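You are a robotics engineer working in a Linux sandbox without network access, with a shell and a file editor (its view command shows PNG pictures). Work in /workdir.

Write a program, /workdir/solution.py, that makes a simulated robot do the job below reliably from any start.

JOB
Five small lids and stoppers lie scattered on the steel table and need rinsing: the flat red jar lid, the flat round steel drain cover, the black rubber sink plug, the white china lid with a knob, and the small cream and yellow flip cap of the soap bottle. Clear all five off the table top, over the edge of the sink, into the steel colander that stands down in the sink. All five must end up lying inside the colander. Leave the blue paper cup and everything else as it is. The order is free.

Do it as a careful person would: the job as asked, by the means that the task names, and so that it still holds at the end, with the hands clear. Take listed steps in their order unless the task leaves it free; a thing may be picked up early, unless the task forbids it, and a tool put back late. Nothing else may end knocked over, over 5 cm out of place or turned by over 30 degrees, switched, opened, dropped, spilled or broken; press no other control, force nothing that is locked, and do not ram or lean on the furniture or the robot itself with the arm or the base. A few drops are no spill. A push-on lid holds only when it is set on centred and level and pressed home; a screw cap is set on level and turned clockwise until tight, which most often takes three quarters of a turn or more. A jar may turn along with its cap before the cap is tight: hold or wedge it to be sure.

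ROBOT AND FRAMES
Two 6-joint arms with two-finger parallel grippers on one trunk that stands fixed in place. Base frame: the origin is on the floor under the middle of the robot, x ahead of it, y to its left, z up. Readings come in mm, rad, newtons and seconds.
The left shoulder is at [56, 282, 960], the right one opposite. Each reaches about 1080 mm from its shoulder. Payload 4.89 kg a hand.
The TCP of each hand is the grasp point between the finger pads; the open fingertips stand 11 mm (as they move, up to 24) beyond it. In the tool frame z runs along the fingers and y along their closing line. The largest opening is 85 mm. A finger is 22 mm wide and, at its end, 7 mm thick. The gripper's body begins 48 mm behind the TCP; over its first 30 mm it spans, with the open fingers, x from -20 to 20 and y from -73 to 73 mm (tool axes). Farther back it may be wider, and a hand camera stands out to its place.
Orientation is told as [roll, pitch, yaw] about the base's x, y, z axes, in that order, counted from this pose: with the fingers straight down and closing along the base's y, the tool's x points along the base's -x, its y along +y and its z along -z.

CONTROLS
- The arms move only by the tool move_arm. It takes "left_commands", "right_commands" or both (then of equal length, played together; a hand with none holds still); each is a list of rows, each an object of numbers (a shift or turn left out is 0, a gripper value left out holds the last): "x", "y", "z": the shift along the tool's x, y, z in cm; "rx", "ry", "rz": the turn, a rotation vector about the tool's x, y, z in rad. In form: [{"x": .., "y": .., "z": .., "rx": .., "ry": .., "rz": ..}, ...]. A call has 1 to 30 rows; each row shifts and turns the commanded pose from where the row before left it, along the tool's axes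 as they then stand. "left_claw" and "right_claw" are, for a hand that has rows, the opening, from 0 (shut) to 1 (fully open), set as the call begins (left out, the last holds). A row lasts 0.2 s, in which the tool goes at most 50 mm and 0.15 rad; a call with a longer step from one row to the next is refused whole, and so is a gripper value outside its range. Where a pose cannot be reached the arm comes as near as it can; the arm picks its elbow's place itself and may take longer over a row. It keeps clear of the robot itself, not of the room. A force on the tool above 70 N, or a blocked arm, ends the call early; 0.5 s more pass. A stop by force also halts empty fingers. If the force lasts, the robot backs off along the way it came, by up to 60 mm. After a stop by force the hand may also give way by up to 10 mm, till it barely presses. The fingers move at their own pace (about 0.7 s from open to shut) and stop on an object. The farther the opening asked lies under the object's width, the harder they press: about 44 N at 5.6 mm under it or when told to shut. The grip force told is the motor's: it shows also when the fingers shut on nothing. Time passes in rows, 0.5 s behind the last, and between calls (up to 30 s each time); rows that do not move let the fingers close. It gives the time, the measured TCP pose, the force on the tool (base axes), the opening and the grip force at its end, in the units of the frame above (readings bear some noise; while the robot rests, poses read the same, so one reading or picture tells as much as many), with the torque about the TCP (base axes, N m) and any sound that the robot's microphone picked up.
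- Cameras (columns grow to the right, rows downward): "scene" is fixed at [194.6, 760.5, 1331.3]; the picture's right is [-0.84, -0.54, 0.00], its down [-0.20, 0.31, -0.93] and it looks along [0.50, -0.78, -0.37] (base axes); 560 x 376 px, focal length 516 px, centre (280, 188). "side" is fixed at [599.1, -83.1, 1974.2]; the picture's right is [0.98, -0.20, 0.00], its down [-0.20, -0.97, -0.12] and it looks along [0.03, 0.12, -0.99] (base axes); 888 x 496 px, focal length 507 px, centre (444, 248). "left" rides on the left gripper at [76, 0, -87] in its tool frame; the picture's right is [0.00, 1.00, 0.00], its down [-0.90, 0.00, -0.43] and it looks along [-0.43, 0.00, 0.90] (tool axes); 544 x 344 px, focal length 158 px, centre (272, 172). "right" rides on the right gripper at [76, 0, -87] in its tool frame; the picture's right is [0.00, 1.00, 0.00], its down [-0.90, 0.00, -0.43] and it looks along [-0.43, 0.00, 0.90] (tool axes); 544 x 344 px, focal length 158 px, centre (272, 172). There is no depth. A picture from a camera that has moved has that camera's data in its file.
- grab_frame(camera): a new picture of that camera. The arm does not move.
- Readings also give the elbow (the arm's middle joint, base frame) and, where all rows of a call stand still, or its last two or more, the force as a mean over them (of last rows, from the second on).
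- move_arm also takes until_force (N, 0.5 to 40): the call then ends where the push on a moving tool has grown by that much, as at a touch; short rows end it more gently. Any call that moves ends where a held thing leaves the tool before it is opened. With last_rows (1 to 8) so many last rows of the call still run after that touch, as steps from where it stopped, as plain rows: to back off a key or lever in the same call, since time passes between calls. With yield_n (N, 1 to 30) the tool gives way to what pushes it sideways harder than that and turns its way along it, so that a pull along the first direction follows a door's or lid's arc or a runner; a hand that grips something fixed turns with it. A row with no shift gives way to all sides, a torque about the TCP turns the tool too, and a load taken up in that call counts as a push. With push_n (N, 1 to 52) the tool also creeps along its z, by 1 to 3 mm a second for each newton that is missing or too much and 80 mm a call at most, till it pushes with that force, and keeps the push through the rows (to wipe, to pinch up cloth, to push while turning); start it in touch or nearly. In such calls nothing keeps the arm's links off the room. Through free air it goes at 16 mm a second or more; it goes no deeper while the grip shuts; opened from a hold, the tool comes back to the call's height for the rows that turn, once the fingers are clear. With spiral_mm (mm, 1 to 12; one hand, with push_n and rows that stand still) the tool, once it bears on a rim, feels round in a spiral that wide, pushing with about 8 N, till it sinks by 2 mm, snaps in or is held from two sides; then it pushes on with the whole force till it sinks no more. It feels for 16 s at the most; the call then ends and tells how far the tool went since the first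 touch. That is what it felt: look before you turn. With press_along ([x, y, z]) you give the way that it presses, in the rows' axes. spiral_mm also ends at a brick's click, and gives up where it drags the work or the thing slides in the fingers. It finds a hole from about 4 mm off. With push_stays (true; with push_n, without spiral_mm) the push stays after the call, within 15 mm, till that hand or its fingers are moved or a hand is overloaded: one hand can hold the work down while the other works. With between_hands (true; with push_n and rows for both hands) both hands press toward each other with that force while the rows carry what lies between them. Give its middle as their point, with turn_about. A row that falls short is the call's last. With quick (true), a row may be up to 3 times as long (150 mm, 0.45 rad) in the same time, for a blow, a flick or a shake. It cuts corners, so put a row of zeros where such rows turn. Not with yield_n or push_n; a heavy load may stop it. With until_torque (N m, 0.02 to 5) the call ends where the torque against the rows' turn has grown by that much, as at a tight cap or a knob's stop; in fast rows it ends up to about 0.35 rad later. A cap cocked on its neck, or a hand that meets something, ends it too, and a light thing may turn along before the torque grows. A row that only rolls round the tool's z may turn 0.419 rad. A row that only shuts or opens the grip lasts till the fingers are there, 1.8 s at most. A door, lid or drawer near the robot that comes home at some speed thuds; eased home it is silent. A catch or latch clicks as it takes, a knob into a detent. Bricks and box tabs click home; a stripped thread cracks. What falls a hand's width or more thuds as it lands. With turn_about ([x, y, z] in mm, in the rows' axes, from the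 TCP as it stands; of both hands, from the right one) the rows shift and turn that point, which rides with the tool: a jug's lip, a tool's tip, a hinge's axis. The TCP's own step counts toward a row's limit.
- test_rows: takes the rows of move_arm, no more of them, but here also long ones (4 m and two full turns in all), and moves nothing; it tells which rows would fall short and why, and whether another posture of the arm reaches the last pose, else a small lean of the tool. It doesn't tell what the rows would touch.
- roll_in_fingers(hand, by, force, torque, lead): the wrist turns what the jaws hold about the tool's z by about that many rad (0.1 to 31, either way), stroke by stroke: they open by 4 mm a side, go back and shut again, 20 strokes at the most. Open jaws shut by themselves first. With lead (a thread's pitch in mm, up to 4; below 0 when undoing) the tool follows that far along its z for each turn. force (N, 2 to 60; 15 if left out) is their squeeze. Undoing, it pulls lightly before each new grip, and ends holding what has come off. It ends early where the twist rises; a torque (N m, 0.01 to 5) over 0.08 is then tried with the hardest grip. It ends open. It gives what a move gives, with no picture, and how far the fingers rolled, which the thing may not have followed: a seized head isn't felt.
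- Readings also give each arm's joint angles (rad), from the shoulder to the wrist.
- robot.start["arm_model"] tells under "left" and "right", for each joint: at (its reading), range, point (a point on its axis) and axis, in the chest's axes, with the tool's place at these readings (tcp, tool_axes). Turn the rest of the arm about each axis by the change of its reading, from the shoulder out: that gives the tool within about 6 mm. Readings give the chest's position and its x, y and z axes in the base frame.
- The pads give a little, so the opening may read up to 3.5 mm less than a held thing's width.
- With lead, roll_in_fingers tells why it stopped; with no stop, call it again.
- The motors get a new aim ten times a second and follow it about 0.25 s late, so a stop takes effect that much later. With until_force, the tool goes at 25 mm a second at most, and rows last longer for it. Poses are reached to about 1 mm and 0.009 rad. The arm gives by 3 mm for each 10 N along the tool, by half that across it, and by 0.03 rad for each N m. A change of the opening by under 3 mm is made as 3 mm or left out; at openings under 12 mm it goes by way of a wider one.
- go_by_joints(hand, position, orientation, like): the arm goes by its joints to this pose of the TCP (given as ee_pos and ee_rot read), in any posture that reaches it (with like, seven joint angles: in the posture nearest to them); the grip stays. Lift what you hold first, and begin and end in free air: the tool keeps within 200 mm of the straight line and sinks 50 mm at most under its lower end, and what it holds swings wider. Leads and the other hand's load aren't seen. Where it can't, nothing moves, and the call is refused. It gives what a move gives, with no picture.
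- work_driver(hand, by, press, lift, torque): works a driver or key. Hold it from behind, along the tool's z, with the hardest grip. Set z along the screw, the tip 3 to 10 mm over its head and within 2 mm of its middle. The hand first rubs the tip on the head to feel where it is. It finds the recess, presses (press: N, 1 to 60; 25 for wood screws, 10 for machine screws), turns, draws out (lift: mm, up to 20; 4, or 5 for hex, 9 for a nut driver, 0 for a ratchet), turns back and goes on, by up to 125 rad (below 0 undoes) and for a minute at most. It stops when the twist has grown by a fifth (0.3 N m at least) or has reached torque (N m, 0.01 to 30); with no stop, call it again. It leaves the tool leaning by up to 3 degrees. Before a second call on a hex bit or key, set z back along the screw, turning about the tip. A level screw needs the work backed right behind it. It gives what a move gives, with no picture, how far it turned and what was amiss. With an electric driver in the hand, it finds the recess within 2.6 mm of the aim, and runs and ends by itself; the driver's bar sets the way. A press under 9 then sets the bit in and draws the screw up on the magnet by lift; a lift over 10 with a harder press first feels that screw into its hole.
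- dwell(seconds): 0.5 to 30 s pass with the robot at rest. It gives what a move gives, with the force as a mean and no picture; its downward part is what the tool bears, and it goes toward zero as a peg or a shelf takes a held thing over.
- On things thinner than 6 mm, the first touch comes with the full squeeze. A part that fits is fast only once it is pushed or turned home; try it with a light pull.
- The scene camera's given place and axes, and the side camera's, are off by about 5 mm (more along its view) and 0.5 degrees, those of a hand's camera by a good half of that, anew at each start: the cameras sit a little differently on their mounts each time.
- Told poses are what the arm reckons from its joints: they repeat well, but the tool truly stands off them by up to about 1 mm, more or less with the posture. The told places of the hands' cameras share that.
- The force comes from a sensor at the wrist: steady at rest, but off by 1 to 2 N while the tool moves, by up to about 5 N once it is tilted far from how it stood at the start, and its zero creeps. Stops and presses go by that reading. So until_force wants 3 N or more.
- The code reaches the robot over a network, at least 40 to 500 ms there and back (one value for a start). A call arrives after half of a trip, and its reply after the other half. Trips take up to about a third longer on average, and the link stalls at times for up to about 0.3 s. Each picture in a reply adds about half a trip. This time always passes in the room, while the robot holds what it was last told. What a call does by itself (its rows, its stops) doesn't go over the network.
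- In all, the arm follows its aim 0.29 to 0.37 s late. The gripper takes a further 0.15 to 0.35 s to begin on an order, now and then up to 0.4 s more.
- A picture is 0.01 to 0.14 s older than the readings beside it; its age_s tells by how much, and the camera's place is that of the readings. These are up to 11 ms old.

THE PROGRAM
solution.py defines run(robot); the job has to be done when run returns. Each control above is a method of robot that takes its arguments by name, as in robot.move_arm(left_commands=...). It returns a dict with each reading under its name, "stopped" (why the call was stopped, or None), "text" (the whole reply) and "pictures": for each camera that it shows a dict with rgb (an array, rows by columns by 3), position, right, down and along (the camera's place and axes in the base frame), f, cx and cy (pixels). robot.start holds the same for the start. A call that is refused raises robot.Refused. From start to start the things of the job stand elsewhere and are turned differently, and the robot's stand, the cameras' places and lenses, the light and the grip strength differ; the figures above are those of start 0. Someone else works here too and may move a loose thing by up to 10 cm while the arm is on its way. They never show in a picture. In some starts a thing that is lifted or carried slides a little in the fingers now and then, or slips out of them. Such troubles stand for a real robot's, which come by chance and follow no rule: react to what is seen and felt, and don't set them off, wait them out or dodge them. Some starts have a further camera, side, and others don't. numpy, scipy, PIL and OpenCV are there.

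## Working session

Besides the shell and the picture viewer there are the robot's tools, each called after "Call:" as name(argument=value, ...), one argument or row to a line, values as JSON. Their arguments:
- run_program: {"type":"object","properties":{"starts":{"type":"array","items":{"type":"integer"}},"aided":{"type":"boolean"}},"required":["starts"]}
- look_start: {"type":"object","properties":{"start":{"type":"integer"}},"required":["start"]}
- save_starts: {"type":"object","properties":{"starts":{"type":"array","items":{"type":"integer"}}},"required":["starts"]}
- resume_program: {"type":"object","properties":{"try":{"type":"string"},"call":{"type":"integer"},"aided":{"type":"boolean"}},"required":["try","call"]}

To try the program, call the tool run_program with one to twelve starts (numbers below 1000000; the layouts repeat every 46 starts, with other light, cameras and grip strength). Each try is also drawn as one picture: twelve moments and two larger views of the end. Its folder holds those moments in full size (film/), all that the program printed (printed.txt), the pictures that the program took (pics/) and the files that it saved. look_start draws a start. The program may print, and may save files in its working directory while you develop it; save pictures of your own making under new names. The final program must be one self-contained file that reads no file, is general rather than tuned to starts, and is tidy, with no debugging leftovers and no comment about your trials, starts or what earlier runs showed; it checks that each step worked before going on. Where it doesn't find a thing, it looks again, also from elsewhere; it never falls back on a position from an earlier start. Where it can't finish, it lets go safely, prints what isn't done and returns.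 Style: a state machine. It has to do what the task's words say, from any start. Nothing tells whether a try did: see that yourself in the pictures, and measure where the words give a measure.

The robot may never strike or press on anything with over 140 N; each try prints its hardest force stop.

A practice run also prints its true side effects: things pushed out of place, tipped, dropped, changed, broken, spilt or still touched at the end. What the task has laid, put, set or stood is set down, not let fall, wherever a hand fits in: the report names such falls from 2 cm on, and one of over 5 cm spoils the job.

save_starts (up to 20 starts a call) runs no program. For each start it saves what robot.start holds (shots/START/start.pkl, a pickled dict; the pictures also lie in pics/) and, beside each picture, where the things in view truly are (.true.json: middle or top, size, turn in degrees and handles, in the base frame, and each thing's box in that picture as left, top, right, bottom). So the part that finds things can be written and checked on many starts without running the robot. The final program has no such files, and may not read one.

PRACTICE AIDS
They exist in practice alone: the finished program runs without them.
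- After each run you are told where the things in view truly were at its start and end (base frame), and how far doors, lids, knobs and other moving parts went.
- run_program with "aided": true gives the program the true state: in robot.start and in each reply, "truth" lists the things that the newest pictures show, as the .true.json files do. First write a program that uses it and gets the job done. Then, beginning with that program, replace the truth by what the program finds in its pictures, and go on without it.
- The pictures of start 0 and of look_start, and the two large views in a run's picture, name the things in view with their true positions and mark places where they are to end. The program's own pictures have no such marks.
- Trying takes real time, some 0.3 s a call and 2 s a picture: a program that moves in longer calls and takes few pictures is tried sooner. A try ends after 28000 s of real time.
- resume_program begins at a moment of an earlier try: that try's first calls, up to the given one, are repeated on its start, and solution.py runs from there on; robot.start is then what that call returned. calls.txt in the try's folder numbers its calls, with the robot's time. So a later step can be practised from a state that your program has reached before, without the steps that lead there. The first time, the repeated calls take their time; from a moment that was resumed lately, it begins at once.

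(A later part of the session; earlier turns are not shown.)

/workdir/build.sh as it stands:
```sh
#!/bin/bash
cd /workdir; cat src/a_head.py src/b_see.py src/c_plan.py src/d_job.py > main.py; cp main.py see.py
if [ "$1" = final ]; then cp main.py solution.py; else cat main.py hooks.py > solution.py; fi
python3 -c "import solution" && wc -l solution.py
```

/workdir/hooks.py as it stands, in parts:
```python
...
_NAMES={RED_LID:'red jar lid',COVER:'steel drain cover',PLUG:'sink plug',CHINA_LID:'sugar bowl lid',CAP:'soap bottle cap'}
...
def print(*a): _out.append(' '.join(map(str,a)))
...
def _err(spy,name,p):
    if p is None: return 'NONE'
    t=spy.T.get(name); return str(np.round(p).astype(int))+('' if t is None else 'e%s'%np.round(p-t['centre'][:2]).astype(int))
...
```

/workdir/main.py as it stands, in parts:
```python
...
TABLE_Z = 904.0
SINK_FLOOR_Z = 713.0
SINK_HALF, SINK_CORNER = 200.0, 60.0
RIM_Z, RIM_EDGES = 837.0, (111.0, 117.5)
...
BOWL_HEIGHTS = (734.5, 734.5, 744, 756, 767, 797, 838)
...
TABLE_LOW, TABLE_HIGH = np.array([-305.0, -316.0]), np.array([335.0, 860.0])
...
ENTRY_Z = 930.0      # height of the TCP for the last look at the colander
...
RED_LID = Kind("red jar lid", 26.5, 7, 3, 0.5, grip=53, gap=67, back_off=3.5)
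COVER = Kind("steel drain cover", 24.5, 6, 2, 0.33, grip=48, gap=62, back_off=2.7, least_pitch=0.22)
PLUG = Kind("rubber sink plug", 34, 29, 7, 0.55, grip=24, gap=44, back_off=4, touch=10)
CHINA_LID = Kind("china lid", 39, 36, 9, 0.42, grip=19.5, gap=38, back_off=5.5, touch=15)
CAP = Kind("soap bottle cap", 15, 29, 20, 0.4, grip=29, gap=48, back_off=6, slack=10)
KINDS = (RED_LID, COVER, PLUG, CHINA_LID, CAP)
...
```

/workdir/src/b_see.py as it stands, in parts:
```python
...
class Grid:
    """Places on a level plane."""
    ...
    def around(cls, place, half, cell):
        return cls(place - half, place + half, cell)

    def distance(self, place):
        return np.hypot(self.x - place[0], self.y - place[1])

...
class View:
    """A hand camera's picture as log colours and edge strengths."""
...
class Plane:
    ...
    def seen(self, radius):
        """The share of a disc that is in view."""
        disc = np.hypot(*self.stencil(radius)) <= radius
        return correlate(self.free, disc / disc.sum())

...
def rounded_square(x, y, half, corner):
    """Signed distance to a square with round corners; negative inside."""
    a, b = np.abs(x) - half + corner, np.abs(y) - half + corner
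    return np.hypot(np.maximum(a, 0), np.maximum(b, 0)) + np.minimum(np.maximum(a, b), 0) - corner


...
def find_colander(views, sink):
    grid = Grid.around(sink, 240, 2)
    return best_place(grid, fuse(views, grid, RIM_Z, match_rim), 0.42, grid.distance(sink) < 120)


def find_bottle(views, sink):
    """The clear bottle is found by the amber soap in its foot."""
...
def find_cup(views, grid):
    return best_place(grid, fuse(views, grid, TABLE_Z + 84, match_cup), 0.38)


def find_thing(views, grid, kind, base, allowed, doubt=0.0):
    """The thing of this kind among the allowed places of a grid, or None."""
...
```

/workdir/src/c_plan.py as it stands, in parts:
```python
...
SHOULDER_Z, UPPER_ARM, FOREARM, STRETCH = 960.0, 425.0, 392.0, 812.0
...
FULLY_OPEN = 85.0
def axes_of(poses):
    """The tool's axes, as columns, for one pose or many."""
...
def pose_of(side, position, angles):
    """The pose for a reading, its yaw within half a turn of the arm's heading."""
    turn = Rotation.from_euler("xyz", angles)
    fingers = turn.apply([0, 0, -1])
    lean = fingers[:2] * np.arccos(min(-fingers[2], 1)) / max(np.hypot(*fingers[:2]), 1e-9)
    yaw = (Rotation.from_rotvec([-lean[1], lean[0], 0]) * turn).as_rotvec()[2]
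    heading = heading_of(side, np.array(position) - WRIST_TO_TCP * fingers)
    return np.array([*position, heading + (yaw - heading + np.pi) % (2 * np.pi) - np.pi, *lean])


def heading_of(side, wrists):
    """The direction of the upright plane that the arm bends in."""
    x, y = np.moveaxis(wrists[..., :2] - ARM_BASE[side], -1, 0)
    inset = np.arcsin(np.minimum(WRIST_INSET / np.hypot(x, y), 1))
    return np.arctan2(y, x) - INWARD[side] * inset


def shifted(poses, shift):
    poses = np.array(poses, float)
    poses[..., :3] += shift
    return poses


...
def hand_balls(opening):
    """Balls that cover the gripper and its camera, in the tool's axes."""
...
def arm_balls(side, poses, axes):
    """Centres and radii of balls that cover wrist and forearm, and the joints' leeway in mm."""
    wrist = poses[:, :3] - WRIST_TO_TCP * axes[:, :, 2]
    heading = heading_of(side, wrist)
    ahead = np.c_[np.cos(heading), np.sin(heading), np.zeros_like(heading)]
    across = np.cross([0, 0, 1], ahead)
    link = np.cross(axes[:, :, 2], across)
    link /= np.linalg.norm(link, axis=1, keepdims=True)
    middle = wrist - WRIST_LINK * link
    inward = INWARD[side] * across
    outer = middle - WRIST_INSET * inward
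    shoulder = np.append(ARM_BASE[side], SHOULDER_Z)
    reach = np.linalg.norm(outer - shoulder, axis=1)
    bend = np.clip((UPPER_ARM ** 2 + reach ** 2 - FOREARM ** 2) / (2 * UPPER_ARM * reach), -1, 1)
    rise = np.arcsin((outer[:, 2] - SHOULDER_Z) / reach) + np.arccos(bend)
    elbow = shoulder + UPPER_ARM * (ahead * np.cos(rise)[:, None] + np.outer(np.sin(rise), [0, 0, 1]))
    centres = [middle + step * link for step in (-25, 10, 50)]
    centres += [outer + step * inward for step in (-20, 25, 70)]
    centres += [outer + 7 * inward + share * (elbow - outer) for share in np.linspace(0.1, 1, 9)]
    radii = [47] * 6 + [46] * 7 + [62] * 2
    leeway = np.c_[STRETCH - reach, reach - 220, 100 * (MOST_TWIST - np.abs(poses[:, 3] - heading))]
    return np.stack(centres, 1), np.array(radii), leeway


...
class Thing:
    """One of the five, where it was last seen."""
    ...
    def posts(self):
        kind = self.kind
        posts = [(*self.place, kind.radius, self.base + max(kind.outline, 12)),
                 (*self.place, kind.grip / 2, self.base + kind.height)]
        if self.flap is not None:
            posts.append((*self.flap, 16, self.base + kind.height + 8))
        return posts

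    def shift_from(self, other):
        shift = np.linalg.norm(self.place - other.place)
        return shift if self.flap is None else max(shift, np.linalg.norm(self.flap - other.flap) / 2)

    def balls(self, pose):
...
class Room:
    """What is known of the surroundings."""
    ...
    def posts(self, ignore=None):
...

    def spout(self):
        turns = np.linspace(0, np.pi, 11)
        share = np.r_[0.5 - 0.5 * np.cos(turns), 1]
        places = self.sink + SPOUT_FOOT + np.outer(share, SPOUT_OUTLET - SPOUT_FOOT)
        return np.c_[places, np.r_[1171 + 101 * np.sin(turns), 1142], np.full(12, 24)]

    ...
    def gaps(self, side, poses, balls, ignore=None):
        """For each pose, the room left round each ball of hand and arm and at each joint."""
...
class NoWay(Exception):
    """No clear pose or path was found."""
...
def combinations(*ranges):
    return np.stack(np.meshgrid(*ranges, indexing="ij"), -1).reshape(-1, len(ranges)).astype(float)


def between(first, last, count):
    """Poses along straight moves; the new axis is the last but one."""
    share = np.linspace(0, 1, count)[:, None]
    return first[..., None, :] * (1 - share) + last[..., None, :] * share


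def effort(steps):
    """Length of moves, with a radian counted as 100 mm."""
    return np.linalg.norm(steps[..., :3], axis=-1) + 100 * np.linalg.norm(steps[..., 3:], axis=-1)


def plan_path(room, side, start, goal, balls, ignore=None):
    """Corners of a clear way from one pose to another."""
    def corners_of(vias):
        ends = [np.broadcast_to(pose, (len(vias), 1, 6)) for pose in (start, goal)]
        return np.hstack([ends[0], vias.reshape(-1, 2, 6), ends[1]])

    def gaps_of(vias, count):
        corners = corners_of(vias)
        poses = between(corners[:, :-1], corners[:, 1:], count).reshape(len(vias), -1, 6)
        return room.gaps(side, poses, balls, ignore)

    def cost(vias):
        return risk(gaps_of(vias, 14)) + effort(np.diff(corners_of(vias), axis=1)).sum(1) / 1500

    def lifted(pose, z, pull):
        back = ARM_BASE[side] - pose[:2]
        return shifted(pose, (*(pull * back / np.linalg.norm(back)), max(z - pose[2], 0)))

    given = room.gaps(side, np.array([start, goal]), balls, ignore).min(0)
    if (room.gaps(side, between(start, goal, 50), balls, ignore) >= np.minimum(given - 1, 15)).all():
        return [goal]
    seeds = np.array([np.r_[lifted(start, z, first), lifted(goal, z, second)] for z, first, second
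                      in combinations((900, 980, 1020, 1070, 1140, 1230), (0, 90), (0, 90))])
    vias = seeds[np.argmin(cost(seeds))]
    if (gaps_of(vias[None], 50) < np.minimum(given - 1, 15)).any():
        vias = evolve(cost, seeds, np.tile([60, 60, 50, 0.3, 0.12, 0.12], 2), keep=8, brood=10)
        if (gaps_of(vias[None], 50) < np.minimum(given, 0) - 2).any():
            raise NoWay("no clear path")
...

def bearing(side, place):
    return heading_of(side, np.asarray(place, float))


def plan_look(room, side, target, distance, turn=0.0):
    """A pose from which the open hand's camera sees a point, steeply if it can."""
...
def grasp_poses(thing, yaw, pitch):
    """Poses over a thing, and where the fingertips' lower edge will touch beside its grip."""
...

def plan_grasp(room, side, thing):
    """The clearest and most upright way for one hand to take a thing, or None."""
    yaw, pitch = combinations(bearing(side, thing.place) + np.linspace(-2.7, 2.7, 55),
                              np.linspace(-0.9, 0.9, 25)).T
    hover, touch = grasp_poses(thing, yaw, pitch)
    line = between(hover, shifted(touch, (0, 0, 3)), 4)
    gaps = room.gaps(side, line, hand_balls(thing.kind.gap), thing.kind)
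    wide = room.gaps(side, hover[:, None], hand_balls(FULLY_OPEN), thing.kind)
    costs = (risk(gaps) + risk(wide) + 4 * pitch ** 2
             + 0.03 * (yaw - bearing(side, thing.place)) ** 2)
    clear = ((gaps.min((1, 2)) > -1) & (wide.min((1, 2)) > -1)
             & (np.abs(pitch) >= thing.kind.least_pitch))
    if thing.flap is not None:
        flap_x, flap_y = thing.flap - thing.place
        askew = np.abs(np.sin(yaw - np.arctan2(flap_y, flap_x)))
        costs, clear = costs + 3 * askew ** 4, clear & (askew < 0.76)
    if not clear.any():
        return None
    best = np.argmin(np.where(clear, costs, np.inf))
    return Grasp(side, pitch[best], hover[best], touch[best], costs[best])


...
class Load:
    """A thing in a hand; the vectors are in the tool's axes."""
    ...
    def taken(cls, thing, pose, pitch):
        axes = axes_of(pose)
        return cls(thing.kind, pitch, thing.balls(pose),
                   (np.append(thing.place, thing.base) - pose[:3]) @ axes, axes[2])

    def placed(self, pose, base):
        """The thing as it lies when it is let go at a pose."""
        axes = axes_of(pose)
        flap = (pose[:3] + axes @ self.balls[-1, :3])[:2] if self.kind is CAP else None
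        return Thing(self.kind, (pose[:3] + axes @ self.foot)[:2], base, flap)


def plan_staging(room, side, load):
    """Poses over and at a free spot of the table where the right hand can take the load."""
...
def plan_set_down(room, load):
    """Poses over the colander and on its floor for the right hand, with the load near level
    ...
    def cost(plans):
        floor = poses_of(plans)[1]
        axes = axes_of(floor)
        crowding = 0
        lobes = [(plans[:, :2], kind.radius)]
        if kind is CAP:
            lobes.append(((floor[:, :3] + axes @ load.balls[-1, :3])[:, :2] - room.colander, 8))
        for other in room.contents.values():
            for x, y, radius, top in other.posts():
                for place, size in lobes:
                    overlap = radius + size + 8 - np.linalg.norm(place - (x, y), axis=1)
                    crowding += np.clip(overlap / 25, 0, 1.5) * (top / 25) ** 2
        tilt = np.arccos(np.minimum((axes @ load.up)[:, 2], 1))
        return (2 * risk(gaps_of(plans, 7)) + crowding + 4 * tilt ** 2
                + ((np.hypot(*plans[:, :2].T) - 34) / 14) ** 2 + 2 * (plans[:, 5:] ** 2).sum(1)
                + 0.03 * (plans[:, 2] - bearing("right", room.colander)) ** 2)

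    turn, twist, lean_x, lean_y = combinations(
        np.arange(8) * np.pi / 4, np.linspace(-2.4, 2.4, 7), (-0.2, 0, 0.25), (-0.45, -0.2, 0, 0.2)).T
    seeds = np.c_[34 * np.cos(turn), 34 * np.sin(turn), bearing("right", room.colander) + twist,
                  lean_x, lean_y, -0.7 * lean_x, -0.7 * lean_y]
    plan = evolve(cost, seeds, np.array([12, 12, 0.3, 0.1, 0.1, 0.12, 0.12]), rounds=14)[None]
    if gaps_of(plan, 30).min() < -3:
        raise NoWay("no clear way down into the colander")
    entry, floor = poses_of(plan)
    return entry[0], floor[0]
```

```bash
cd /workdir && cat src/d_job.py && cat hooks.py && cat rep.py
```

```text
# ---------------------------------------------------------------- moving

class Bumped(Exception):
    """A move through free air was stopped."""


class Slipped(Exception):
    """The load has left the fingers."""


class Hand:
    """One arm with its gripper and camera. Every move starts from the measured pose."""

    def __init__(self, robot, side):
        self.robot, self.side = robot, side
        self.load = None
        self.note(robot.start)
        self.opening = self.width

    def note(self, reply):
        self.pose = pose_of(self.side, reply[f"{self.side}_ee_pos"], reply[f"{self.side}_ee_rot"])
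        self.width = reply[f"{self.side}_width"]

    def balls(self):
        if self.load is None:
            return hand_balls(self.opening)
        return np.vstack([hand_balls(self.width), self.load.balls])

    def send(self, rows, **options):
        """Play rows; tells whether they were stopped."""
        reply = self.robot.move_arm(**{f"{self.side}_commands": rows}, **options)
        self.note(reply)
        if self.load is not None:
            if reply["stopped"]:
                self.note(self.robot.dwell(seconds=0.5))
            if self.width < 0.4 * self.load.kind.grip:
                raise Slipped()
        return bool(reply["stopped"])

    def slide(self, goal, stride, **options):
        """Go straight to a pose; tells whether the move was stopped."""
        change = goal - self.pose
        turn = abs(change[3]) + np.linalg.norm(change[4:])
        count = int(max(np.linalg.norm(change[:3]) / stride, turn / 0.14)) + 1
        poses = between(self.pose, goal, count + 1)
        axes = axes_of(poses)
        shifts = np.einsum("ni,nij->nj", np.diff(poses[:, :3], axis=0), axes[:-1]) / 10
        turns = Rotation.from_matrix(axes[:-1].transpose(0, 2, 1) @ axes[1:]).as_rotvec()
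        rows = [dict(zip(("x", "y", "z", "rx", "ry", "rz"), row))
                for row in np.c_[shifts, turns].tolist()]
        return any(self.send(rows[i:i + 30], **options) for i in range(0, count, 30))

    def go(self, goal, stride=40):
        if self.slide(goal, stride):
            raise Bumped("a move was stopped")

    def feel(self, goal):
        """Go slowly toward a pose; tells whether something was touched."""
        return self.slide(goal, 4, until_force=4)

    def set_opening(self, opening):
        if abs(opening - self.opening) > 1:
            self.opening = opening
            self.send([{"z": 0.0}], **{f"{self.side}_claw": opening / FULLY_OPEN})

    def look(self):
        picture = self.robot.grab_frame(camera=self.side)["pictures"][self.side]
        return View(picture, laden=self.load is not None)


# ---------------------------------------------------------------- the job

PARKED = {"left": np.array([540, 590, 1200, 0.4, 0, 0]),
          "right": np.array([480, -300, 1225, 0, 0, 0])}
# High poses of the right hand from which the sink and what stands round it can be seen.
LOOKOUTS = np.array([(470, -130, 1225, 0, 0, 0), (600, -150, 1225, 0, 0, 0),
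                     (720, -100, 1200, -0.6, 0.16, -0.12), (680, -280, 1225, 0, 0.2, 0),
                     (520, -300, 1225, 0, 0.2, 0)])
MORE_LOOKOUTS = np.array([(560, -450, 1225, 0.5, 0.2, 0.1), (620, 20, 1225, -0.9, 0.15, -0.25),
                          (640, -200, 1260, 0, 0.35, 0)])
# Points of the table, from the middle of the sink, that the left hand looks at.
TABLE_POINTS = np.array([(-170, 640), (130, 620), (-20, 480), (130, 330), (-170, 320)])
MOST_PITCH_TO_CARRY = 0.31
MOST_TRIES, MOST_SEARCHES = 9, 4


class State(Enum):
    FIND_SINK = auto()
    SEARCH = auto()
    CHOOSE = auto()
    APPROACH = auto()
    GRASP = auto()
    BRING_NEARER = auto()
    CARRY = auto()
    SET_DOWN = auto()
    RECOVER = auto()
    BACK_OUT = auto()
    FINISH = auto()
    DONE = auto()


class Job:
    """Each state has a method of its name, which does the step and returns the next state."""

    def __init__(self, robot):
        self.robot = robot
        self.hands = {side: Hand(robot, side) for side in ("left", "right")}
        self.hand = self.hands["right"]
        self.room = None
        self.kind = self.grasp_plan = self.entry = self.floor = None
        self.tries = dict.fromkeys(KINDS, 0)
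        self.searches = 0
        self.checked = False

    def run(self):
        state = State.FIND_SINK
        while state is not State.DONE:
            state = self.step(state)

    def step(self, state):
        try:
            return getattr(self, state.name.lower())()
        except Slipped:
            return State.RECOVER
        except (NoWay, Bumped, self.robot.Refused) as trouble:
            print(f"{state.name}: {trouble}")
            return State.DONE if state is State.FINISH else State.FINISH

    # ---- shared steps

    def travel(self, goal, ignore=None):
        hand = self.hand
        for corner in plan_path(self.room, hand.side, hand.pose, goal, hand.balls(), ignore):
            if effort(corner - hand.pose) > 1:
                hand.go(corner)

    def use(self, side):
        """Work with this hand from now on, with the other out of the way."""
        if side != self.hand.side:
            self.travel(PARKED[self.hand.side])
            self.hand = self.hands[side]

    def look_at(self, point, distance, turn=0.0):
        self.hand.set_opening(FULLY_OPEN)
        self.travel(plan_look(self.room, self.hand.side, point, distance, turn))
        return self.hand.look()

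    def free_table(self, grid, kind):
        """Where on the table a thing may lie, given all else that is known."""
        room = self.room
        x, y = grid.x - room.sink[0], grid.y - room.sink[1]
        free = ((x > TABLE_LOW[0]) & (x < TABLE_HIGH[0]) & (y > TABLE_LOW[1])
                & (rounded_square(x, y, SINK_HALF, SINK_CORNER) > 0))
        for post in room.posts(kind):
            free &= grid.distance(post[:2]) > post[2]
        return free

    # ---- states

    def find_sink(self):
        """Find the sink, the colander and the bottle from above them all."""
        left, right = self.hands["left"], self.hands["right"]
        for hand in (left, right):
            hand.set_opening(FULLY_OPEN)
            hand.go(shifted(hand.pose, (0, 0, PARKED[hand.side][2] - hand.pose[2])))
        left.go(PARKED["left"])
        views = []
        for lookouts in (LOOKOUTS, MORE_LOOKOUTS):
            for pose in lookouts:
                right.go(pose)
                views.append(right.look())
            sink = find_sink(views)
            if sink is not None:
                self.room = room = Room(sink)
                room.colander, room.bottle = find_colander(views, sink), find_bottle(views, sink)
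                if room.colander is not None and room.bottle is not None:
                    break
        if self.room is None or self.room.colander is None:
            print("The sink with the colander was not found.")
            return State.FINISH
        return State.SEARCH

    def search(self):
        """Look over the table, each time from other places, for the cup and the things."""
        room = self.room
        self.use("left")
        turn = (0, -0.6, 0.6)[self.searches % 3]
        self.searches += 1
        views = [self.look_at(np.append(room.sink + point, TABLE_Z), 290, turn)
                 for point in TABLE_POINTS]
        grid = Grid(room.sink + (-350, 150), room.sink + (380, 880), 2)
        cup = find_cup(views, grid)
        room.cup = room.cup if cup is None else cup
        room.things = {}
        for kind in (RED_LID, PLUG, CHINA_LID, CAP, COVER):
            if kind not in room.contents:
                thing = find_thing(views, grid, kind, TABLE_Z, self.free_table(grid, kind))
                if thing is not None:
                    room.things[kind] = thing
        return State.CHOOSE

    def best_grasp(self, thing):
        """The right hand's grasp if it is fit to carry with, else the better of the two."""
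        right, left = (plan_grasp(self.room, side, thing) for side in ("right", "left"))
        if right is not None and abs(right.pitch) < MOST_PITCH_TO_CARRY:
            return right
        return min(filter(None, (left, right)), key=lambda grasp: grasp.cost, default=None)

    def choose(self):
        """Take the flat things first, so that they lie lowest, unless another is in the way."""
        room = self.room
        wanted = [kind for kind in KINDS
                  if kind not in room.contents and self.tries[kind] < MOST_TRIES]
        known = [room.things[kind] for kind in wanted if kind in room.things]
        cap = room.things.get(CAP)
        if cap is not None:
            known.sort(key=lambda thing: thing is not cap and
                       np.linalg.norm(thing.place - cap.flap) < thing.kind.radius + 30)
        for thing in known:
            self.kind, self.grasp_plan = thing.kind, self.best_grasp(thing)
            if self.grasp_plan is not None:
                self.tries[thing.kind] += 1
                return State.APPROACH
        return State.SEARCH if wanted and self.searches < MOST_SEARCHES else State.FINISH

    def approach(self):
        """Hover over the thing and see where it is now."""
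        room, kind = self.room, self.kind
        self.use(self.grasp_plan.side)
        self.hand.set_opening(FULLY_OPEN)
        self.travel(self.grasp_plan.hover)
        last = room.things.pop(kind)
        grid = Grid.around(last.place, 190, 1.25)
        free = self.free_table(grid, kind) & (grid.distance(last.place) < 135)
        thing = find_thing([self.hand.look()], grid, kind, last.base, free)
        if thing is None:
            self.hand.go(shifted(self.hand.pose, -50 * axes_of(self.hand.pose)[:, 2]))
            views = [self.look_at(np.append(last.place, last.base), 240, turn) for turn in (0, 0.7)]
            thing = find_thing(views, grid, kind, last.base, free)
            if thing is not None:
                room.things[kind] = thing
            return State.CHOOSE
        room.things[kind] = thing
        return State.GRASP if np.linalg.norm(thing.place - last.place) < 14 else State.CHOOSE

    def grasp(self):
        """Feel down beside the thing's grip, shut, lift, and check that it is held."""
        hand, kind, plan = self.hand, self.kind, self.grasp_plan
        thing = self.room.things[kind]
        (hover,), (touch,) = grasp_poses(thing, plan.hover[3:4], np.array([plan.pitch]))
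        hand.set_opening(kind.gap)
        hand.go(hover)
        hand.feel(touch + (touch - hover) * 7 / (hover[2] - touch[2]))
        if hand.pose[2] < touch[2] + 4.5:
            hand.go(shifted(hand.pose, (0, 0, kind.back_off)))
            hand.set_opening(0)
            if abs(hand.width - kind.grip) < 5:
                hand.load = Load.taken(self.room.things.pop(kind), hand.pose, plan.pitch)
                hand.go(shifted(hover, (0, 0, 8)), 12)
                fit = hand.side == "right" and abs(plan.pitch) < MOST_PITCH_TO_CARRY
                return State.CARRY if fit else State.BRING_NEARER
            hand.set_opening(kind.gap)
        hand.go(hover, 20)
        return State.CHOOSE

    def let_go(self):
        """Open the fingers no wider than they need to come clear."""
        load, self.hand.load = self.hand.load, None
        self.hand.set_opening(load.kind.gap)

    def bring_nearer(self):
        """Set the load down on the table where the right hand can take it upright."""
        hand, load = self.hand, self.hand.load
        over, spot = plan_staging(self.room, hand.side, load)
        self.travel(over)
        hand.go(shifted(spot, (0, 0, 18)), 15)
        hand.feel(shifted(spot, (0, 0, -10)))
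        self.room.things[load.kind] = load.placed(hand.pose, TABLE_Z)
        self.let_go()
        hand.go(shifted(over, (0, 0, 10)), 20)
        return State.CHOOSE

    def carry(self):
        """Bring the load over the colander and see that the colander is where it was."""
        room = self.room
        for _ in range(4):
            self.entry, self.floor = plan_set_down(room, self.hand.load)
            self.travel(self.entry)
            colander = find_colander([self.hand.look()], room.sink)
            if colander is None:
                break
            moved = np.linalg.norm(colander - room.colander)
            if moved < 10:
                return State.SET_DOWN
            room.colander = colander
        raise NoWay("the colander is not in sight")

    def set_down(self):
        """Lower the load till it bears on the colander or on what lies in it, and let go."""
        hand, room, load = self.hand, self.room, self.hand.load
        below = self.floor + (self.floor - self.entry) * 12 / (self.entry[2] - self.floor[2])
        touched = hand.feel(below)
        if not touched or hand.pose[2] > self.floor[2] + 48:
            hand.go(self.entry, 20)
            raise NoWay("the colander's floor was not felt")
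        room.contents[load.kind] = load.placed(shifted(hand.pose, (*-room.colander, 0)), 0)
        self.let_go()
        hand.go(self.entry, 20)
        return State.CHOOSE

    def recover(self):
        hand, room = self.hand, self.room
        load, hand.load = hand.load, None
        fallen = load.placed(hand.pose, TABLE_Z)
        print("   SLIP", self.kind.name, hand.pose)
        over_colander = np.linalg.norm(fallen.place - room.colander) < 95
        if hand.pose[2] < ENTRY_Z - 5 and over_colander:
            hand.go(self.entry)
        self.travel(shifted(hand.pose, (-20, 0, 40)))
        over_sink = rounded_square(*(fallen.place - room.sink), SINK_HALF, SINK_CORNER) < 0
        point = np.append(fallen.place, COLANDER_RIM_Z if over_sink else TABLE_Z)
        views = [self.look_at(point, 240, turn) for turn in (0, 0.7)]
        if over_colander:
            room.contents[load.kind] = Thing(load.kind, fallen.place - room.colander, 0)
            return State.CHOOSE
        grid = Grid.around(fallen.place, 260, 1.5)
        thing = find_thing(views, grid, load.kind, TABLE_Z, self.free_table(grid, load.kind))
        if thing is not None:
            room.things[load.kind] = thing
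        return State.CHOOSE

    def finish(self):
        """Take both hands clear and tell what is left."""
        done = {} if self.room is None else self.room.contents
        left_over = [kind.name for kind in KINDS if kind not in done]
        print("Not in the colander: " + ", ".join(left_over) if left_over
              else "All five lie in the colander.")
        if self.room is not None:
            self.travel(PARKED[self.hand.side])
        return State.DONE


def run(robot):
    Job(robot).run()

# ================= dev hooks
import pickle as _pk, time as _tm
_NAMES={RED_LID:'red jar lid',COVER:'steel drain cover',PLUG:'sink plug',CHINA_LID:'sugar bowl lid',CAP:'soap bottle cap'}
np.set_printoptions(precision=2,suppress=True,linewidth=200)
import builtins as _b
_out=[]
def print(*a): _out.append(' '.join(map(str,a)))
class _Spy:
    def __init__(s,robot): s.r=robot; s.start=robot.start; s.Refused=robot.Refused; s.log=[]; s.T={}; s.state=''; s.n=0; s.clock=0; s.job=None; s.see(robot.start)
    def see(s,r):
        for t in r.get('truth',[]): s.T[t['name']]=t
    def __getattr__(s,name):
        def call(**kw):
            r=getattr(s.r,name)(**kw); s.n+=1; s.see(r); s.clock=r.get('clock',s.clock)
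            if r.get('stopped') and 'as much as' not in r['stopped']: print('   STOP',s.n,r['stopped'][:200])
            if name=='grab_frame':
                j=s.job; s.log.append(dict(n=s.n,state=s.state,kind=j.kind.name if j.kind else None,laden=j.hand.load is not None,pic=list(r['pictures'].values())[0],truth=dict(s.T),now=[t['name'] for t in r.get('truth',[])],pose=j.hand.pose,side=kw['camera'],sink=None if j.room is None else j.room.sink))
            return r
        return call
def _err(spy,name,p):
    if p is None: return 'NONE'
    t=spy.T.get(name); return str(np.round(p).astype(int))+('' if t is None else 'e%s'%np.round(p-t['centre'][:2]).astype(int))
def run(robot):
    spy=_Spy(robot); job=Job(spy); spy.job=job; state=State.FIND_SINK; t0=_tm.process_time()
    try:
        while state is not State.DONE:
            spy.state=state.name; n0=spy.n; nxt=job.step(state); r=job.room; h=job.hand; k=job.kind; x=''
            if state is State.FIND_SINK and r: x='sink %s col %s bottle %s'%(np.round(r.sink),_err(spy,'colander',r.colander),_err(spy,'dish soap bottle',r.bottle))
            elif state is State.SEARCH: x='cup %s '%_err(spy,'paper cup',r.cup)+' '.join(q.name[:5]+_err(spy,_NAMES[q],t.place) for q,t in r.things.items())
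            elif state is State.CHOOSE and nxt is State.APPROACH: x='%s %s pitch %.2f yaw %.2f'%(k.name,job.grasp_plan.side,job.grasp_plan.pitch,job.grasp_plan.hover[3])
            elif state is State.APPROACH: x=_err(spy,_NAMES[k],r.things[k].place if k in r.things else None)
            elif state is State.CARRY: x='col %s floor %s'%(_err(spy,'colander',r.colander),job.floor)
            elif k is not None and _NAMES[k] in spy.T: t=spy.T[_NAMES[k]]; x='w %.1f true %s tilt %s'%(h.width,t['centre'],t.get('tilt'))
            else: x='w %.1f'%h.width
            print('%3d %3.0fs %-12s %s -> %s'%(n0,spy.clock,state.name,x,nxt.name)); state=nxt
    finally:
        print('cpu %.0f'%(_tm.process_time()-t0)); _pk.dump(spy.log,open('log.pkl','wb')); open('trace.txt','w').write('\n'.join(_out))
import sys,glob,re
run=sys.argv[1]; pat=sys.argv[2] if len(sys.argv)>2 else None
for d in sorted(glob.glob(f'runs/{int(run):03d}_start*'),key=lambda d:int(d.split('start')[1])):
    L=open(d+'/trace.txt').read().split('\n'); print('==',d,len(L))
    for i,l in enumerate(L):
        odd=re.search(r'STOP|SLIP|RECOVER|NONE|Not in|Error|Traceback|GRASP .*-> CHOOSE|APPROACH .*-> CHOOSE|^[A-Z_]+:|BACK_OUT|-> SEARCH',l) and 'FIND_SINK' not in l or 'NONE' in l
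        if (pat and re.search(pat,l)) or (not pat and odd): print(l[:170])
```

```bash
cd /workdir && cp src/d_job.py src/d_job_old.txt && cat > src/d_job.py <<'EOF'

# ---------------------------------------------------------------- moving

class Bumped(Exception):
    """A move through free air was stopped or fell short."""


class Slipped(Exception):
    """The load has left the fingers."""


class Hand:
    """One arm with its gripper and camera. Every move starts from the measured pose."""

    def __init__(self, robot, side):
        self.robot, self.side = robot, side
        self.load = None
        self.trail = []  # the poses at which the moves since the last grip began
        self.note(robot.start)
        self.opening = self.width

    def note(self, reply):
        self.pose = pose_of(self.side, reply[f"{self.side}_ee_pos"], reply[f"{self.side}_ee_rot"])
        self.width = reply[f"{self.side}_width"]

    def balls(self):
        if self.load is None:
            return hand_balls(self.opening)
        return np.vstack([hand_balls(self.width), self.load.balls])

    def send(self, rows, **options):
        """Play rows; tells whether they were stopped."""
        reply = self.robot.move_arm(**{f"{self.side}_commands": rows}, **options)
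        self.note(reply)
        if self.load is not None:
            if reply["stopped"]:
                self.note(self.robot.dwell(seconds=0.5))
            if self.width < 0.4 * self.load.kind.grip:
                raise Slipped()
        return bool(reply["stopped"])

    def slide(self, goal, stride, **options):
        """Go straight to a pose; tells whether the move was stopped."""
        change = goal - self.pose
        turn = abs(change[3]) + np.linalg.norm(change[4:])
        count = int(max(np.linalg.norm(change[:3]) / stride, turn / 0.14)) + 1
        poses = between(self.pose, goal, count + 1)
        axes = axes_of(poses)
        shifts = np.einsum("ni,nij->nj", np.diff(poses[:, :3], axis=0), axes[:-1]) / 10
        turns = Rotation.from_matrix(axes[:-1].transpose(0, 2, 1) @ axes[1:]).as_rotvec()
        rows = [dict(zip(("x", "y", "z", "rx", "ry", "rz"), row))
                for row in np.c_[shifts, turns].tolist()]
        return any(self.send(rows[i:i + 30], **options) for i in range(0, count, 30))

    def go(self, goal, stride=40):
        """Go through free air; a move that fails is taken back."""
        start = self.pose
        if self.slide(goal, stride) or np.linalg.norm((goal - self.pose)[:3]) > 10:
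            self.slide(start, 20)
            raise Bumped("a move did not reach its end")
        self.trail.append(start)

    def feel(self, goal):
        """Go slowly toward a pose; tells whether something was touched."""
        self.trail.append(self.pose)
        return self.slide(goal, 4, until_force=4)

    def set_opening(self, opening):
        if abs(opening - self.opening) > 1:
            self.opening = opening
            self.send([{"z": 0.0}], **{f"{self.side}_claw": opening / FULLY_OPEN})

    def let_go(self):
        """Open the fingers no wider than they need to come clear."""
        load, self.load = self.load, None
        self.set_opening(load.kind.gap)

    def look(self):
        picture = self.robot.grab_frame(camera=self.side)["pictures"][self.side]
        return View(picture, laden=self.load is not None)


# ---------------------------------------------------------------- the job

PARKED = {"left": np.array([540, 590, 1200, 0.4, 0, 0]),
          "right": np.array([480, -300, 1225, 0, 0, 0])}
# High poses of the right hand from which the sink and what stands round it can be seen.
LOOKOUTS = np.array([(470, -130, 1225, 0, 0, 0), (600, -150, 1225, 0, 0, 0),
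                     (720, -100, 1200, -0.6, 0.16, -0.12), (680, -280, 1225, 0, 0.2, 0),
                     (520, -300, 1225, 0, 0.2, 0)])
MORE_LOOKOUTS = np.array([(560, -450, 1225, 0.5, 0.2, 0.1), (620, 20, 1225, -0.9, 0.15, -0.25),
                          (640, -200, 1260, 0, 0.35, 0)])
# Points of the table, from the middle of the sink, that the left hand looks at.
TABLE_POINTS = np.array([(-170, 640), (130, 620), (-20, 480), (130, 330), (-170, 320)])
MOST_PITCH_TO_CARRY = 0.31
MOST_TRIES, MOST_SEARCHES, MOST_TROUBLES = 12, 5, 8


class State(Enum):
    FIND_SINK = auto()
    SEARCH = auto()
    CHOOSE = auto()
    APPROACH = auto()
    GRASP = auto()
    BRING_NEARER = auto()
    CARRY = auto()
    SET_DOWN = auto()
    VERIFY = auto()
    RECOVER = auto()
    PUT_BACK = auto()
    FINISH = auto()
    DONE = auto()


class Job:
    """Each state has a method of its name, which does the step and returns the next state."""

    def __init__(self, robot):
        self.robot = robot
        self.hands = {side: Hand(robot, side) for side in ("left", "right")}
        self.hand = self.hands["right"]
        self.room = None
        self.thing = None  # the one being worked on, where it was last seen or held
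        self.grasp_plan = self.entry = self.floor = None
        self.tries = dict.fromkeys(KINDS, 0)
        self.failed_yaws = {kind: [] for kind in KINDS}
        self.searches = self.troubles = 0

    def run(self):
        state = State.FIND_SINK
        while state is not State.DONE:
            state = self.step(state)

    def step(self, state):
        try:
            return getattr(self, state.name.lower())()
        except Slipped:
            self.thing = self.hand.load.placed(self.hand.pose, TABLE_Z)
            self.hand.load = None
            print(f"The {self.thing.kind.name} has slipped out of the fingers.")
            return State.RECOVER
        except (NoWay, Bumped, self.robot.Refused) as trouble:
            print(f"Trouble in {state.name}: {trouble}.")
            return self.after_trouble(state)

    def after_trouble(self, state):
        self.troubles += 1
        if state is State.FINISH:
            return State.DONE
        if state in (State.FIND_SINK, State.PUT_BACK):
            return State.FINISH
        if state in (State.APPROACH, State.GRASP, State.BRING_NEARER, State.CARRY):
            self.shun_grasp()
        return State.CHOOSE if self.hand.load is None else State.PUT_BACK

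    # ---- shared steps

    def shun_grasp(self):
        self.failed_yaws[self.thing.kind].append(self.grasp_plan.hover[3])

    def travel(self, goal):
        hand = self.hand
        for corner in plan_path(self.room, hand.side, hand.pose, goal, hand.balls()):
            if effort(corner - hand.pose) > 1:
                hand.go(corner)

    def use(self, side):
        """Work with this hand from now on, with the other out of the way."""
        if side != self.hand.side:
            self.travel(PARKED[self.hand.side])
            self.hand = self.hands[side]

    def look_at(self, place, z, distance, turns=(0, 0.7)):
        """Views of a place, with the hand turned in these ways."""
        hand, views = self.hand, []
        for turn in turns:
            self.travel(plan_look(self.room, hand.side, np.append(place, z), distance, turn))
            if hand.load is None:
                hand.set_opening(FULLY_OPEN)
            views.append(hand.look())
        return views

    def find_near(self, views, kind, place, base, reach, doubt=0.0):
        """The thing of this kind within reach of a place on the table or the sink's floor."""
        grid = Grid.around(place, reach + 55, 1.25)
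        allowed = self.room.free_places(grid, kind, base) & (grid.distance(place) < reach)
        return find_thing(views, grid, kind, base, allowed, doubt)

    def best_grasp(self, thing):
        """The right hand's grasp if it is fit to carry with, else the better of the two."""
        right, left = (plan_grasp(self.room, side, thing, self.failed_yaws[thing.kind])
                       for side in ("right", "left"))
        if right is not None and abs(right.pitch) < MOST_PITCH_TO_CARRY:
            return right
        return min(filter(None, (left, right)), key=lambda grasp: grasp.cost, default=None)

    def count_in(self, thing):
        self.room.contents[thing.kind] = thing.moved(-self.room.colander)

    # ---- states

    def find_sink(self):
        """Find the sink, the colander and the bottle from above them all."""
        left, right = self.hands["left"], self.hands["right"]
        for hand in (left, right):
            hand.set_opening(FULLY_OPEN)
            hand.go(shifted(hand.pose, (0, 0, PARKED[hand.side][2] - hand.pose[2])))
        left.go(PARKED["left"])
        views = []
        for lookouts in (LOOKOUTS, MORE_LOOKOUTS):
            for pose in lookouts:
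                right.go(pose)
                views.append(right.look())
            sink = find_sink(views)
            if sink is not None:
                self.room = room = Room(sink)
                room.colander, room.bottle = find_colander(views, sink), find_bottle(views, sink)
                if room.colander is not None and room.bottle is not None:
                    break
        if self.room is None or self.room.colander is None:
            raise NoWay("the sink with the colander is not in sight")
        return State.SEARCH

    def search(self):
        """Look over the table, each time from other places, for the cup and the things."""
        room = self.room
        turn = (0, -0.6, 0.6)[self.searches % 3]
        self.searches += 1
        self.use("left")
        views = [view for point in TABLE_POINTS
                 for view in self.look_at(room.sink + point, TABLE_Z, 290, [turn])]
        grid = Grid(room.sink + (-350, 150), room.sink + (380, 880), 2)
        cup = find_cup(views, grid)
        room.cup = room.cup if cup is None else cup
        room.things = {kind: thing for kind, thing in room.things.items() if thing.base < TABLE_Z}
        for kind in (RED_LID, PLUG, CHINA_LID, CAP, COVER):
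            if kind not in room.contents:
                thing = find_thing(views, grid, kind, TABLE_Z, room.free_places(grid, kind))
                if thing is not None:
                    room.things[kind] = thing
        return State.CHOOSE

    def choose(self):
        """Take the flat things first, so that they lie lowest, unless the cap is in their way."""
        room = self.room
        wanted = [kind for kind in KINDS
                  if kind not in room.contents and self.tries[kind] < MOST_TRIES]
        if not wanted or self.troubles >= MOST_TROUBLES:
            return State.FINISH
        known = [room.things[kind] for kind in wanted if kind in room.things]
        cap = room.things.get(CAP)
        if cap is not None:
            known.sort(key=lambda thing: thing is not cap and
                       np.linalg.norm(thing.place - cap.flap) < thing.kind.radius + 30)
        for thing in known:
            self.thing, self.grasp_plan = thing, self.best_grasp(thing)
            if self.grasp_plan is not None:
                self.tries[thing.kind] += 1
                return State.APPROACH
        return State.SEARCH if self.searches < MOST_SEARCHES else State.FINISH

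    def approach(self):
        """Hover over the thing and see where it is now."""
        room, last = self.room, self.thing
        self.use(self.grasp_plan.side)
        hand = self.hand
        hand.set_opening(FULLY_OPEN)
        self.travel(self.grasp_plan.hover)
        del room.things[last.kind]
        thing = self.find_near([hand.look()], last.kind, last.place, last.base, 135)
        if thing is not None and thing.shift_from(last) < 14:
            self.thing = room.things[last.kind] = thing
            return State.GRASP
        if thing is None:
            hand.go(shifted(hand.pose, -50 * axes_of(hand.pose)[:, 2]))
            views = self.look_at(last.place, last.base, 240)
            thing = self.find_near(views, last.kind, last.place, last.base, 135)
        if thing is not None:
            room.things[last.kind] = thing
        return State.CHOOSE

    def grasp(self):
        """Feel down beside the thing's grip, shut, lift, and check that it is held."""
        hand, thing, kind, plan = self.hand, self.thing, self.thing.kind, self.grasp_plan
        (hover,), (touch,) = grasp_poses(thing, plan.hover[3:4], np.array([plan.pitch]))
        hand.set_opening(kind.gap)
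        hand.go(hover)
        hand.feel(beyond(hover, touch, 7))
        if hand.pose[2] < touch[2] + 4.5:
            hand.go(shifted(hand.pose, (0, 0, kind.back_off)))
            hand.set_opening(0)
            if abs(hand.width - kind.grip) < kind.slack:
                del self.room.things[kind]
                hand.load, hand.trail = Load.taken(thing, hand.pose, plan.pitch), []
                hand.go(shifted(hover, (0, 0, 8)), 12)
                fit = hand.side == "right" and abs(plan.pitch) < MOST_PITCH_TO_CARRY
                return State.CARRY if fit or thing.base < TABLE_Z else State.BRING_NEARER
            hand.set_opening(kind.gap)
        hand.go(hover, 20)
        self.shun_grasp()
        return State.CHOOSE

    def bring_nearer(self):
        """Set the load down on the table where the right hand can take it upright."""
        hand, load = self.hand, self.hand.load
        over, spot = plan_staging(self.room, hand.side, load)
        self.travel(over)
        hand.go(shifted(spot, (0, 0, 18)), 15)
        if not hand.feel(shifted(spot, (0, 0, -10))):
            raise NoWay("the table was not felt")
        self.room.things[load.kind] = load.placed(hand.pose, TABLE_Z)
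        hand.let_go()
        hand.go(shifted(over, (0, 0, 10)), 20)
        return State.CHOOSE

    def carry(self):
        """Bring the load over the colander and see that the colander is where it was."""
        room, hand = self.room, self.hand
        for _ in range(4):
            self.entry, self.floor = plan_set_down(room, hand.load)
            self.travel(self.entry)
            colander = find_colander([hand.look()], room.sink)
            if colander is None:
                colander = find_colander(self.look_at(room.colander, RIM_Z, 280), room.sink)
            if colander is None:
                break
            shift, room.colander = colander - room.colander, colander
            if np.linalg.norm(shift) < 10:
                self.entry, self.floor = shifted([self.entry, self.floor], (*shift, 0))
                self.travel(self.entry)
                return State.SET_DOWN
        raise NoWay("the colander is not in sight")

    def set_down(self):
        """Lower the load till it bears on the colander or on what lies in it, and let go."""
        hand = self.hand
        touched = hand.feel(beyond(self.entry, self.floor, 14))
        if not touched or hand.pose[2] > self.floor[2] + 45:
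            hand.go(self.entry, 20)
            raise NoWay("the colander's floor was not felt")
        self.thing = hand.load.placed(hand.pose, BOWL_HEIGHTS[0])
        self.count_in(self.thing)
        hand.let_go()
        hand.go(self.entry, 20)
        return State.VERIFY

    def verify(self):
        """See that the thing has stayed in the colander."""
        self.hand.set_opening(FULLY_OPEN)
        thing = find_inside([self.hand.look()], self.room.colander, self.thing.kind)
        if thing is None:
            return State.RECOVER
        self.count_in(thing)
        return State.CHOOSE

    def recover(self):
        """Look round for a thing that has slipped or is not seen where it was let go."""
        hand, room, lost = self.hand, self.room, self.thing
        over_colander = np.linalg.norm(lost.place - room.colander) < RIM_EDGES[0]
        from_sink = rounded_square(*(lost.place - room.sink), SINK_HALF, SINK_CORNER)
        if over_colander:
            self.count_in(lost)
            if hand.pose[2] < ENTRY_Z - 5:
                hand.go(self.entry, 20)
        views = self.look_at(lost.place, TABLE_Z if from_sink > 0 else RIM_Z, 250)
        thing = self.find_near(views, lost.kind, lost.place, TABLE_Z, 220, 0.1 * over_colander)
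        if thing is None and from_sink < 100:
            self.use("right")
            views += self.look_at(room.colander, RIM_Z, 250, (-0.9, 0, 0.9))
            thing = self.find_near(views, lost.kind, room.sink, SINK_FLOOR_Z, 260, 0.1)
            inside = None if thing else find_inside(views, room.colander, lost.kind)
            if inside is not None:
                self.count_in(inside)
        if thing is not None:
            room.contents.pop(lost.kind, None)
            room.things[lost.kind] = thing
        return State.CHOOSE

    def put_back(self):
        """Take the load back the way it came and set it down where it lay."""
        hand = self.hand
        grip, *way = hand.trail or [hand.pose]
        for pose in reversed(way):
            hand.slide(pose, 30)
        hand.feel(shifted(grip, (0, 0, -4)))
        self.room.things[self.thing.kind] = hand.load.placed(hand.pose, self.thing.base)
        hand.let_go()
        hand.go(shifted(hand.pose, -50 * axes_of(hand.pose)[:, 2]), 20)
        return State.CHOOSE

    def finish(self):
        """Tell what is left and take the working hand clear."""
        hand = self.hand
        done = {} if self.room is None else self.room.contents
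        left_over = [kind.name for kind in KINDS if kind not in done]
        print("Not in the colander: " + ", ".join(left_over) + "." if left_over
              else "All five lie in the colander.")
        if hand.load is not None:
            hand.feel(shifted(hand.pose, (0, 0, SINK_FLOOR_Z - hand.pose[2])))
            hand.let_go()
        if self.room is not None:
            self.travel(PARKED[hand.side])
        return State.DONE


def run(robot):
    Job(robot).run()
EOF
python3 - <<'EOF'
import re
p='src/c_plan.py'; s=open(p).read()
s=s.replace('''def bearing(side, place):
    return heading_of(side, np.asarray(place, float))


''','')
s=s.replace('bearing(','heading_of(')
s=s.replace('''    def shift_from(self, other):
        shift = np.linalg.norm(self.place - other.place)
        return shift if self.flap is None else max(shift, np.linalg.norm(self.flap - other.flap) / 2)
''','''    def moved(self, shift):
        flap = None if self.flap is None else self.flap + shift
        return Thing(self.kind, self.place + shift, self.base, flap)

    def shift_from(self, other):
        swing = 0 if self.flap is None else np.linalg.norm(self.flap - other.flap)
        return max(np.linalg.norm(self.place - other.place), swing / 2)
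''')
s=s.replace('''    def spout(self):''','''    def free_places(self, grid, kind, base=TABLE_Z):
        """Where on the table or the sink's floor a thing may lie, given all else that is known."""
        x, y = grid.x - self.sink[0], grid.y - self.sink[1]
        from_sink = rounded_square(x, y, SINK_HALF, SINK_CORNER)
        if base < TABLE_Z:
            return (from_sink < -kind.radius) & (grid.distance(self.colander) > RIM_EDGES[0])
        free = (x > TABLE_LOW[0]) & (x < TABLE_HIGH[0]) & (y > TABLE_LOW[1]) & (from_sink > 0)
        for post in self.posts(kind):
            free &= grid.distance(post[:2]) > post[2]
        return free

    def spout(self):''')
s=s.replace('def plan_path(room, side, start, goal, balls, ignore=None):','def plan_path(room, side, start, goal, balls):')
s=s.replace('''        return room.gaps(side, poses, balls, ignore)

    def cost(vias):''','''        return room.gaps(side, poses, balls)

    def cost(vias):''')
s=s.replace('''    given = room.gaps(side, np.array([start, goal]), balls, ignore).min(0)
    if (room.gaps(side, between(start, goal, 50), balls, ignore) >= np.minimum(given - 1, 15)).all():''','''    given = room.gaps(side, np.array([start, goal]), balls).min(0)
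    if (room.gaps(side, between(start, goal, 50), balls) >= np.minimum(given - 1, 15)).all():''')
s=s.replace('''def effort(steps):''','''def beyond(high, low, depth):
    """The pose that lies so much deeper on the line from a high pose through a low one."""
    return low + (low - high) * depth / (high[2] - low[2])


def effort(steps):''')
s=s.replace('def plan_grasp(room, side, thing):','def plan_grasp(room, side, thing, failed_yaws=()):')
s=s.replace('''    clear = ((gaps.min((1, 2)) > -1)''','''    for failed in failed_yaws:
        costs += 0.6 * np.exp(-((yaw - failed) / 0.4) ** 2)
    clear = ((gaps.min((1, 2)) > -1)''')
s=s.replace('''                    crowding += np.clip(overlap / 25, 0, 1.5) * (top / 25) ** 2''','''                    crowding += np.clip(overlap / 25, 0, 1.5) * ((top - other.base) / 25) ** 2''')
s=s.replace('''    elbow = shoulder + UPPER_ARM * (ahead * np.cos(rise)[:, None] + np.outer(np.sin(rise), [0, 0, 1]))''','''    elbow = shoulder + UPPER_ARM * np.c_[ahead[:, :2] * np.cos(rise)[:, None], np.sin(rise)]''')
s=s.replace('''    turn, twist, lean_x, lean_y = combinations(
        np.arange(8) * np.pi / 4, np.linspace(-2.4, 2.4, 7), (-0.2, 0, 0.25), (-0.45, -0.2, 0, 0.2)).T''','''    turn, twist, lean_x, lean_y = combinations(np.arange(8) * np.pi / 4, np.linspace(-2.4, 2.4, 7),
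                                               (-0.2, 0, 0.25), (-0.45, -0.2, 0, 0.2)).T''')
open(p,'w').write(s)
p='src/b_see.py'; s=open(p).read()
s+='''

def find_inside(views, colander, kind):
    grid = Grid.around(colander, 140, 1.5)
    return find_thing(views, grid, kind, BOWL_HEIGHTS[0] + 6, grid.distance(colander) < 85, -0.1)
'''
open(p,'w').write(s)
p='hooks.py'; s=open(p).read()
s=s.replace("kind=j.kind.name if j.kind else None","kind=j.thing.kind.name if j.thing else None")
s=s.replace("k=job.kind;","k=job.thing.kind if job.thing else None;")
s=s.replace("            elif k is not None and","            elif state is State.SET_DOWN and nxt is State.VERIFY: x='%s high %.1f tilt %s'%(k.name,spy.low-job.floor[2],spy.T.get(_NAMES[k],{}).get('tilt'))\n            elif state in (State.VERIFY,State.RECOVER): t=spy.T.get(_NAMES[k],{}); x='%s in %s out %s z %s tilt %s'%(k.name,_err(spy,_NAMES[k],r.contents[k].place+r.colander) if k in r.contents else '-',_err(spy,_NAMES[k],r.things[k].place) if k in r.things else '-',t.get('centre',[0,0,0])[2],t.get('tilt'))\n            elif k is not None and")
s=s.replace("            if name=='grab_frame':","            if 'until_force' in kw: s.low=r[s.job.hand.side+'_ee_pos'][2]\n            if name=='grab_frame':")
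open(p,'w').write(s)
EOF
./build.sh; awk 'length>100{print FILENAME": "FNR}' main.py; grep -n "bearing\|free_table" t_*.py dev.py | head
```

```text
1205 solution.py
```

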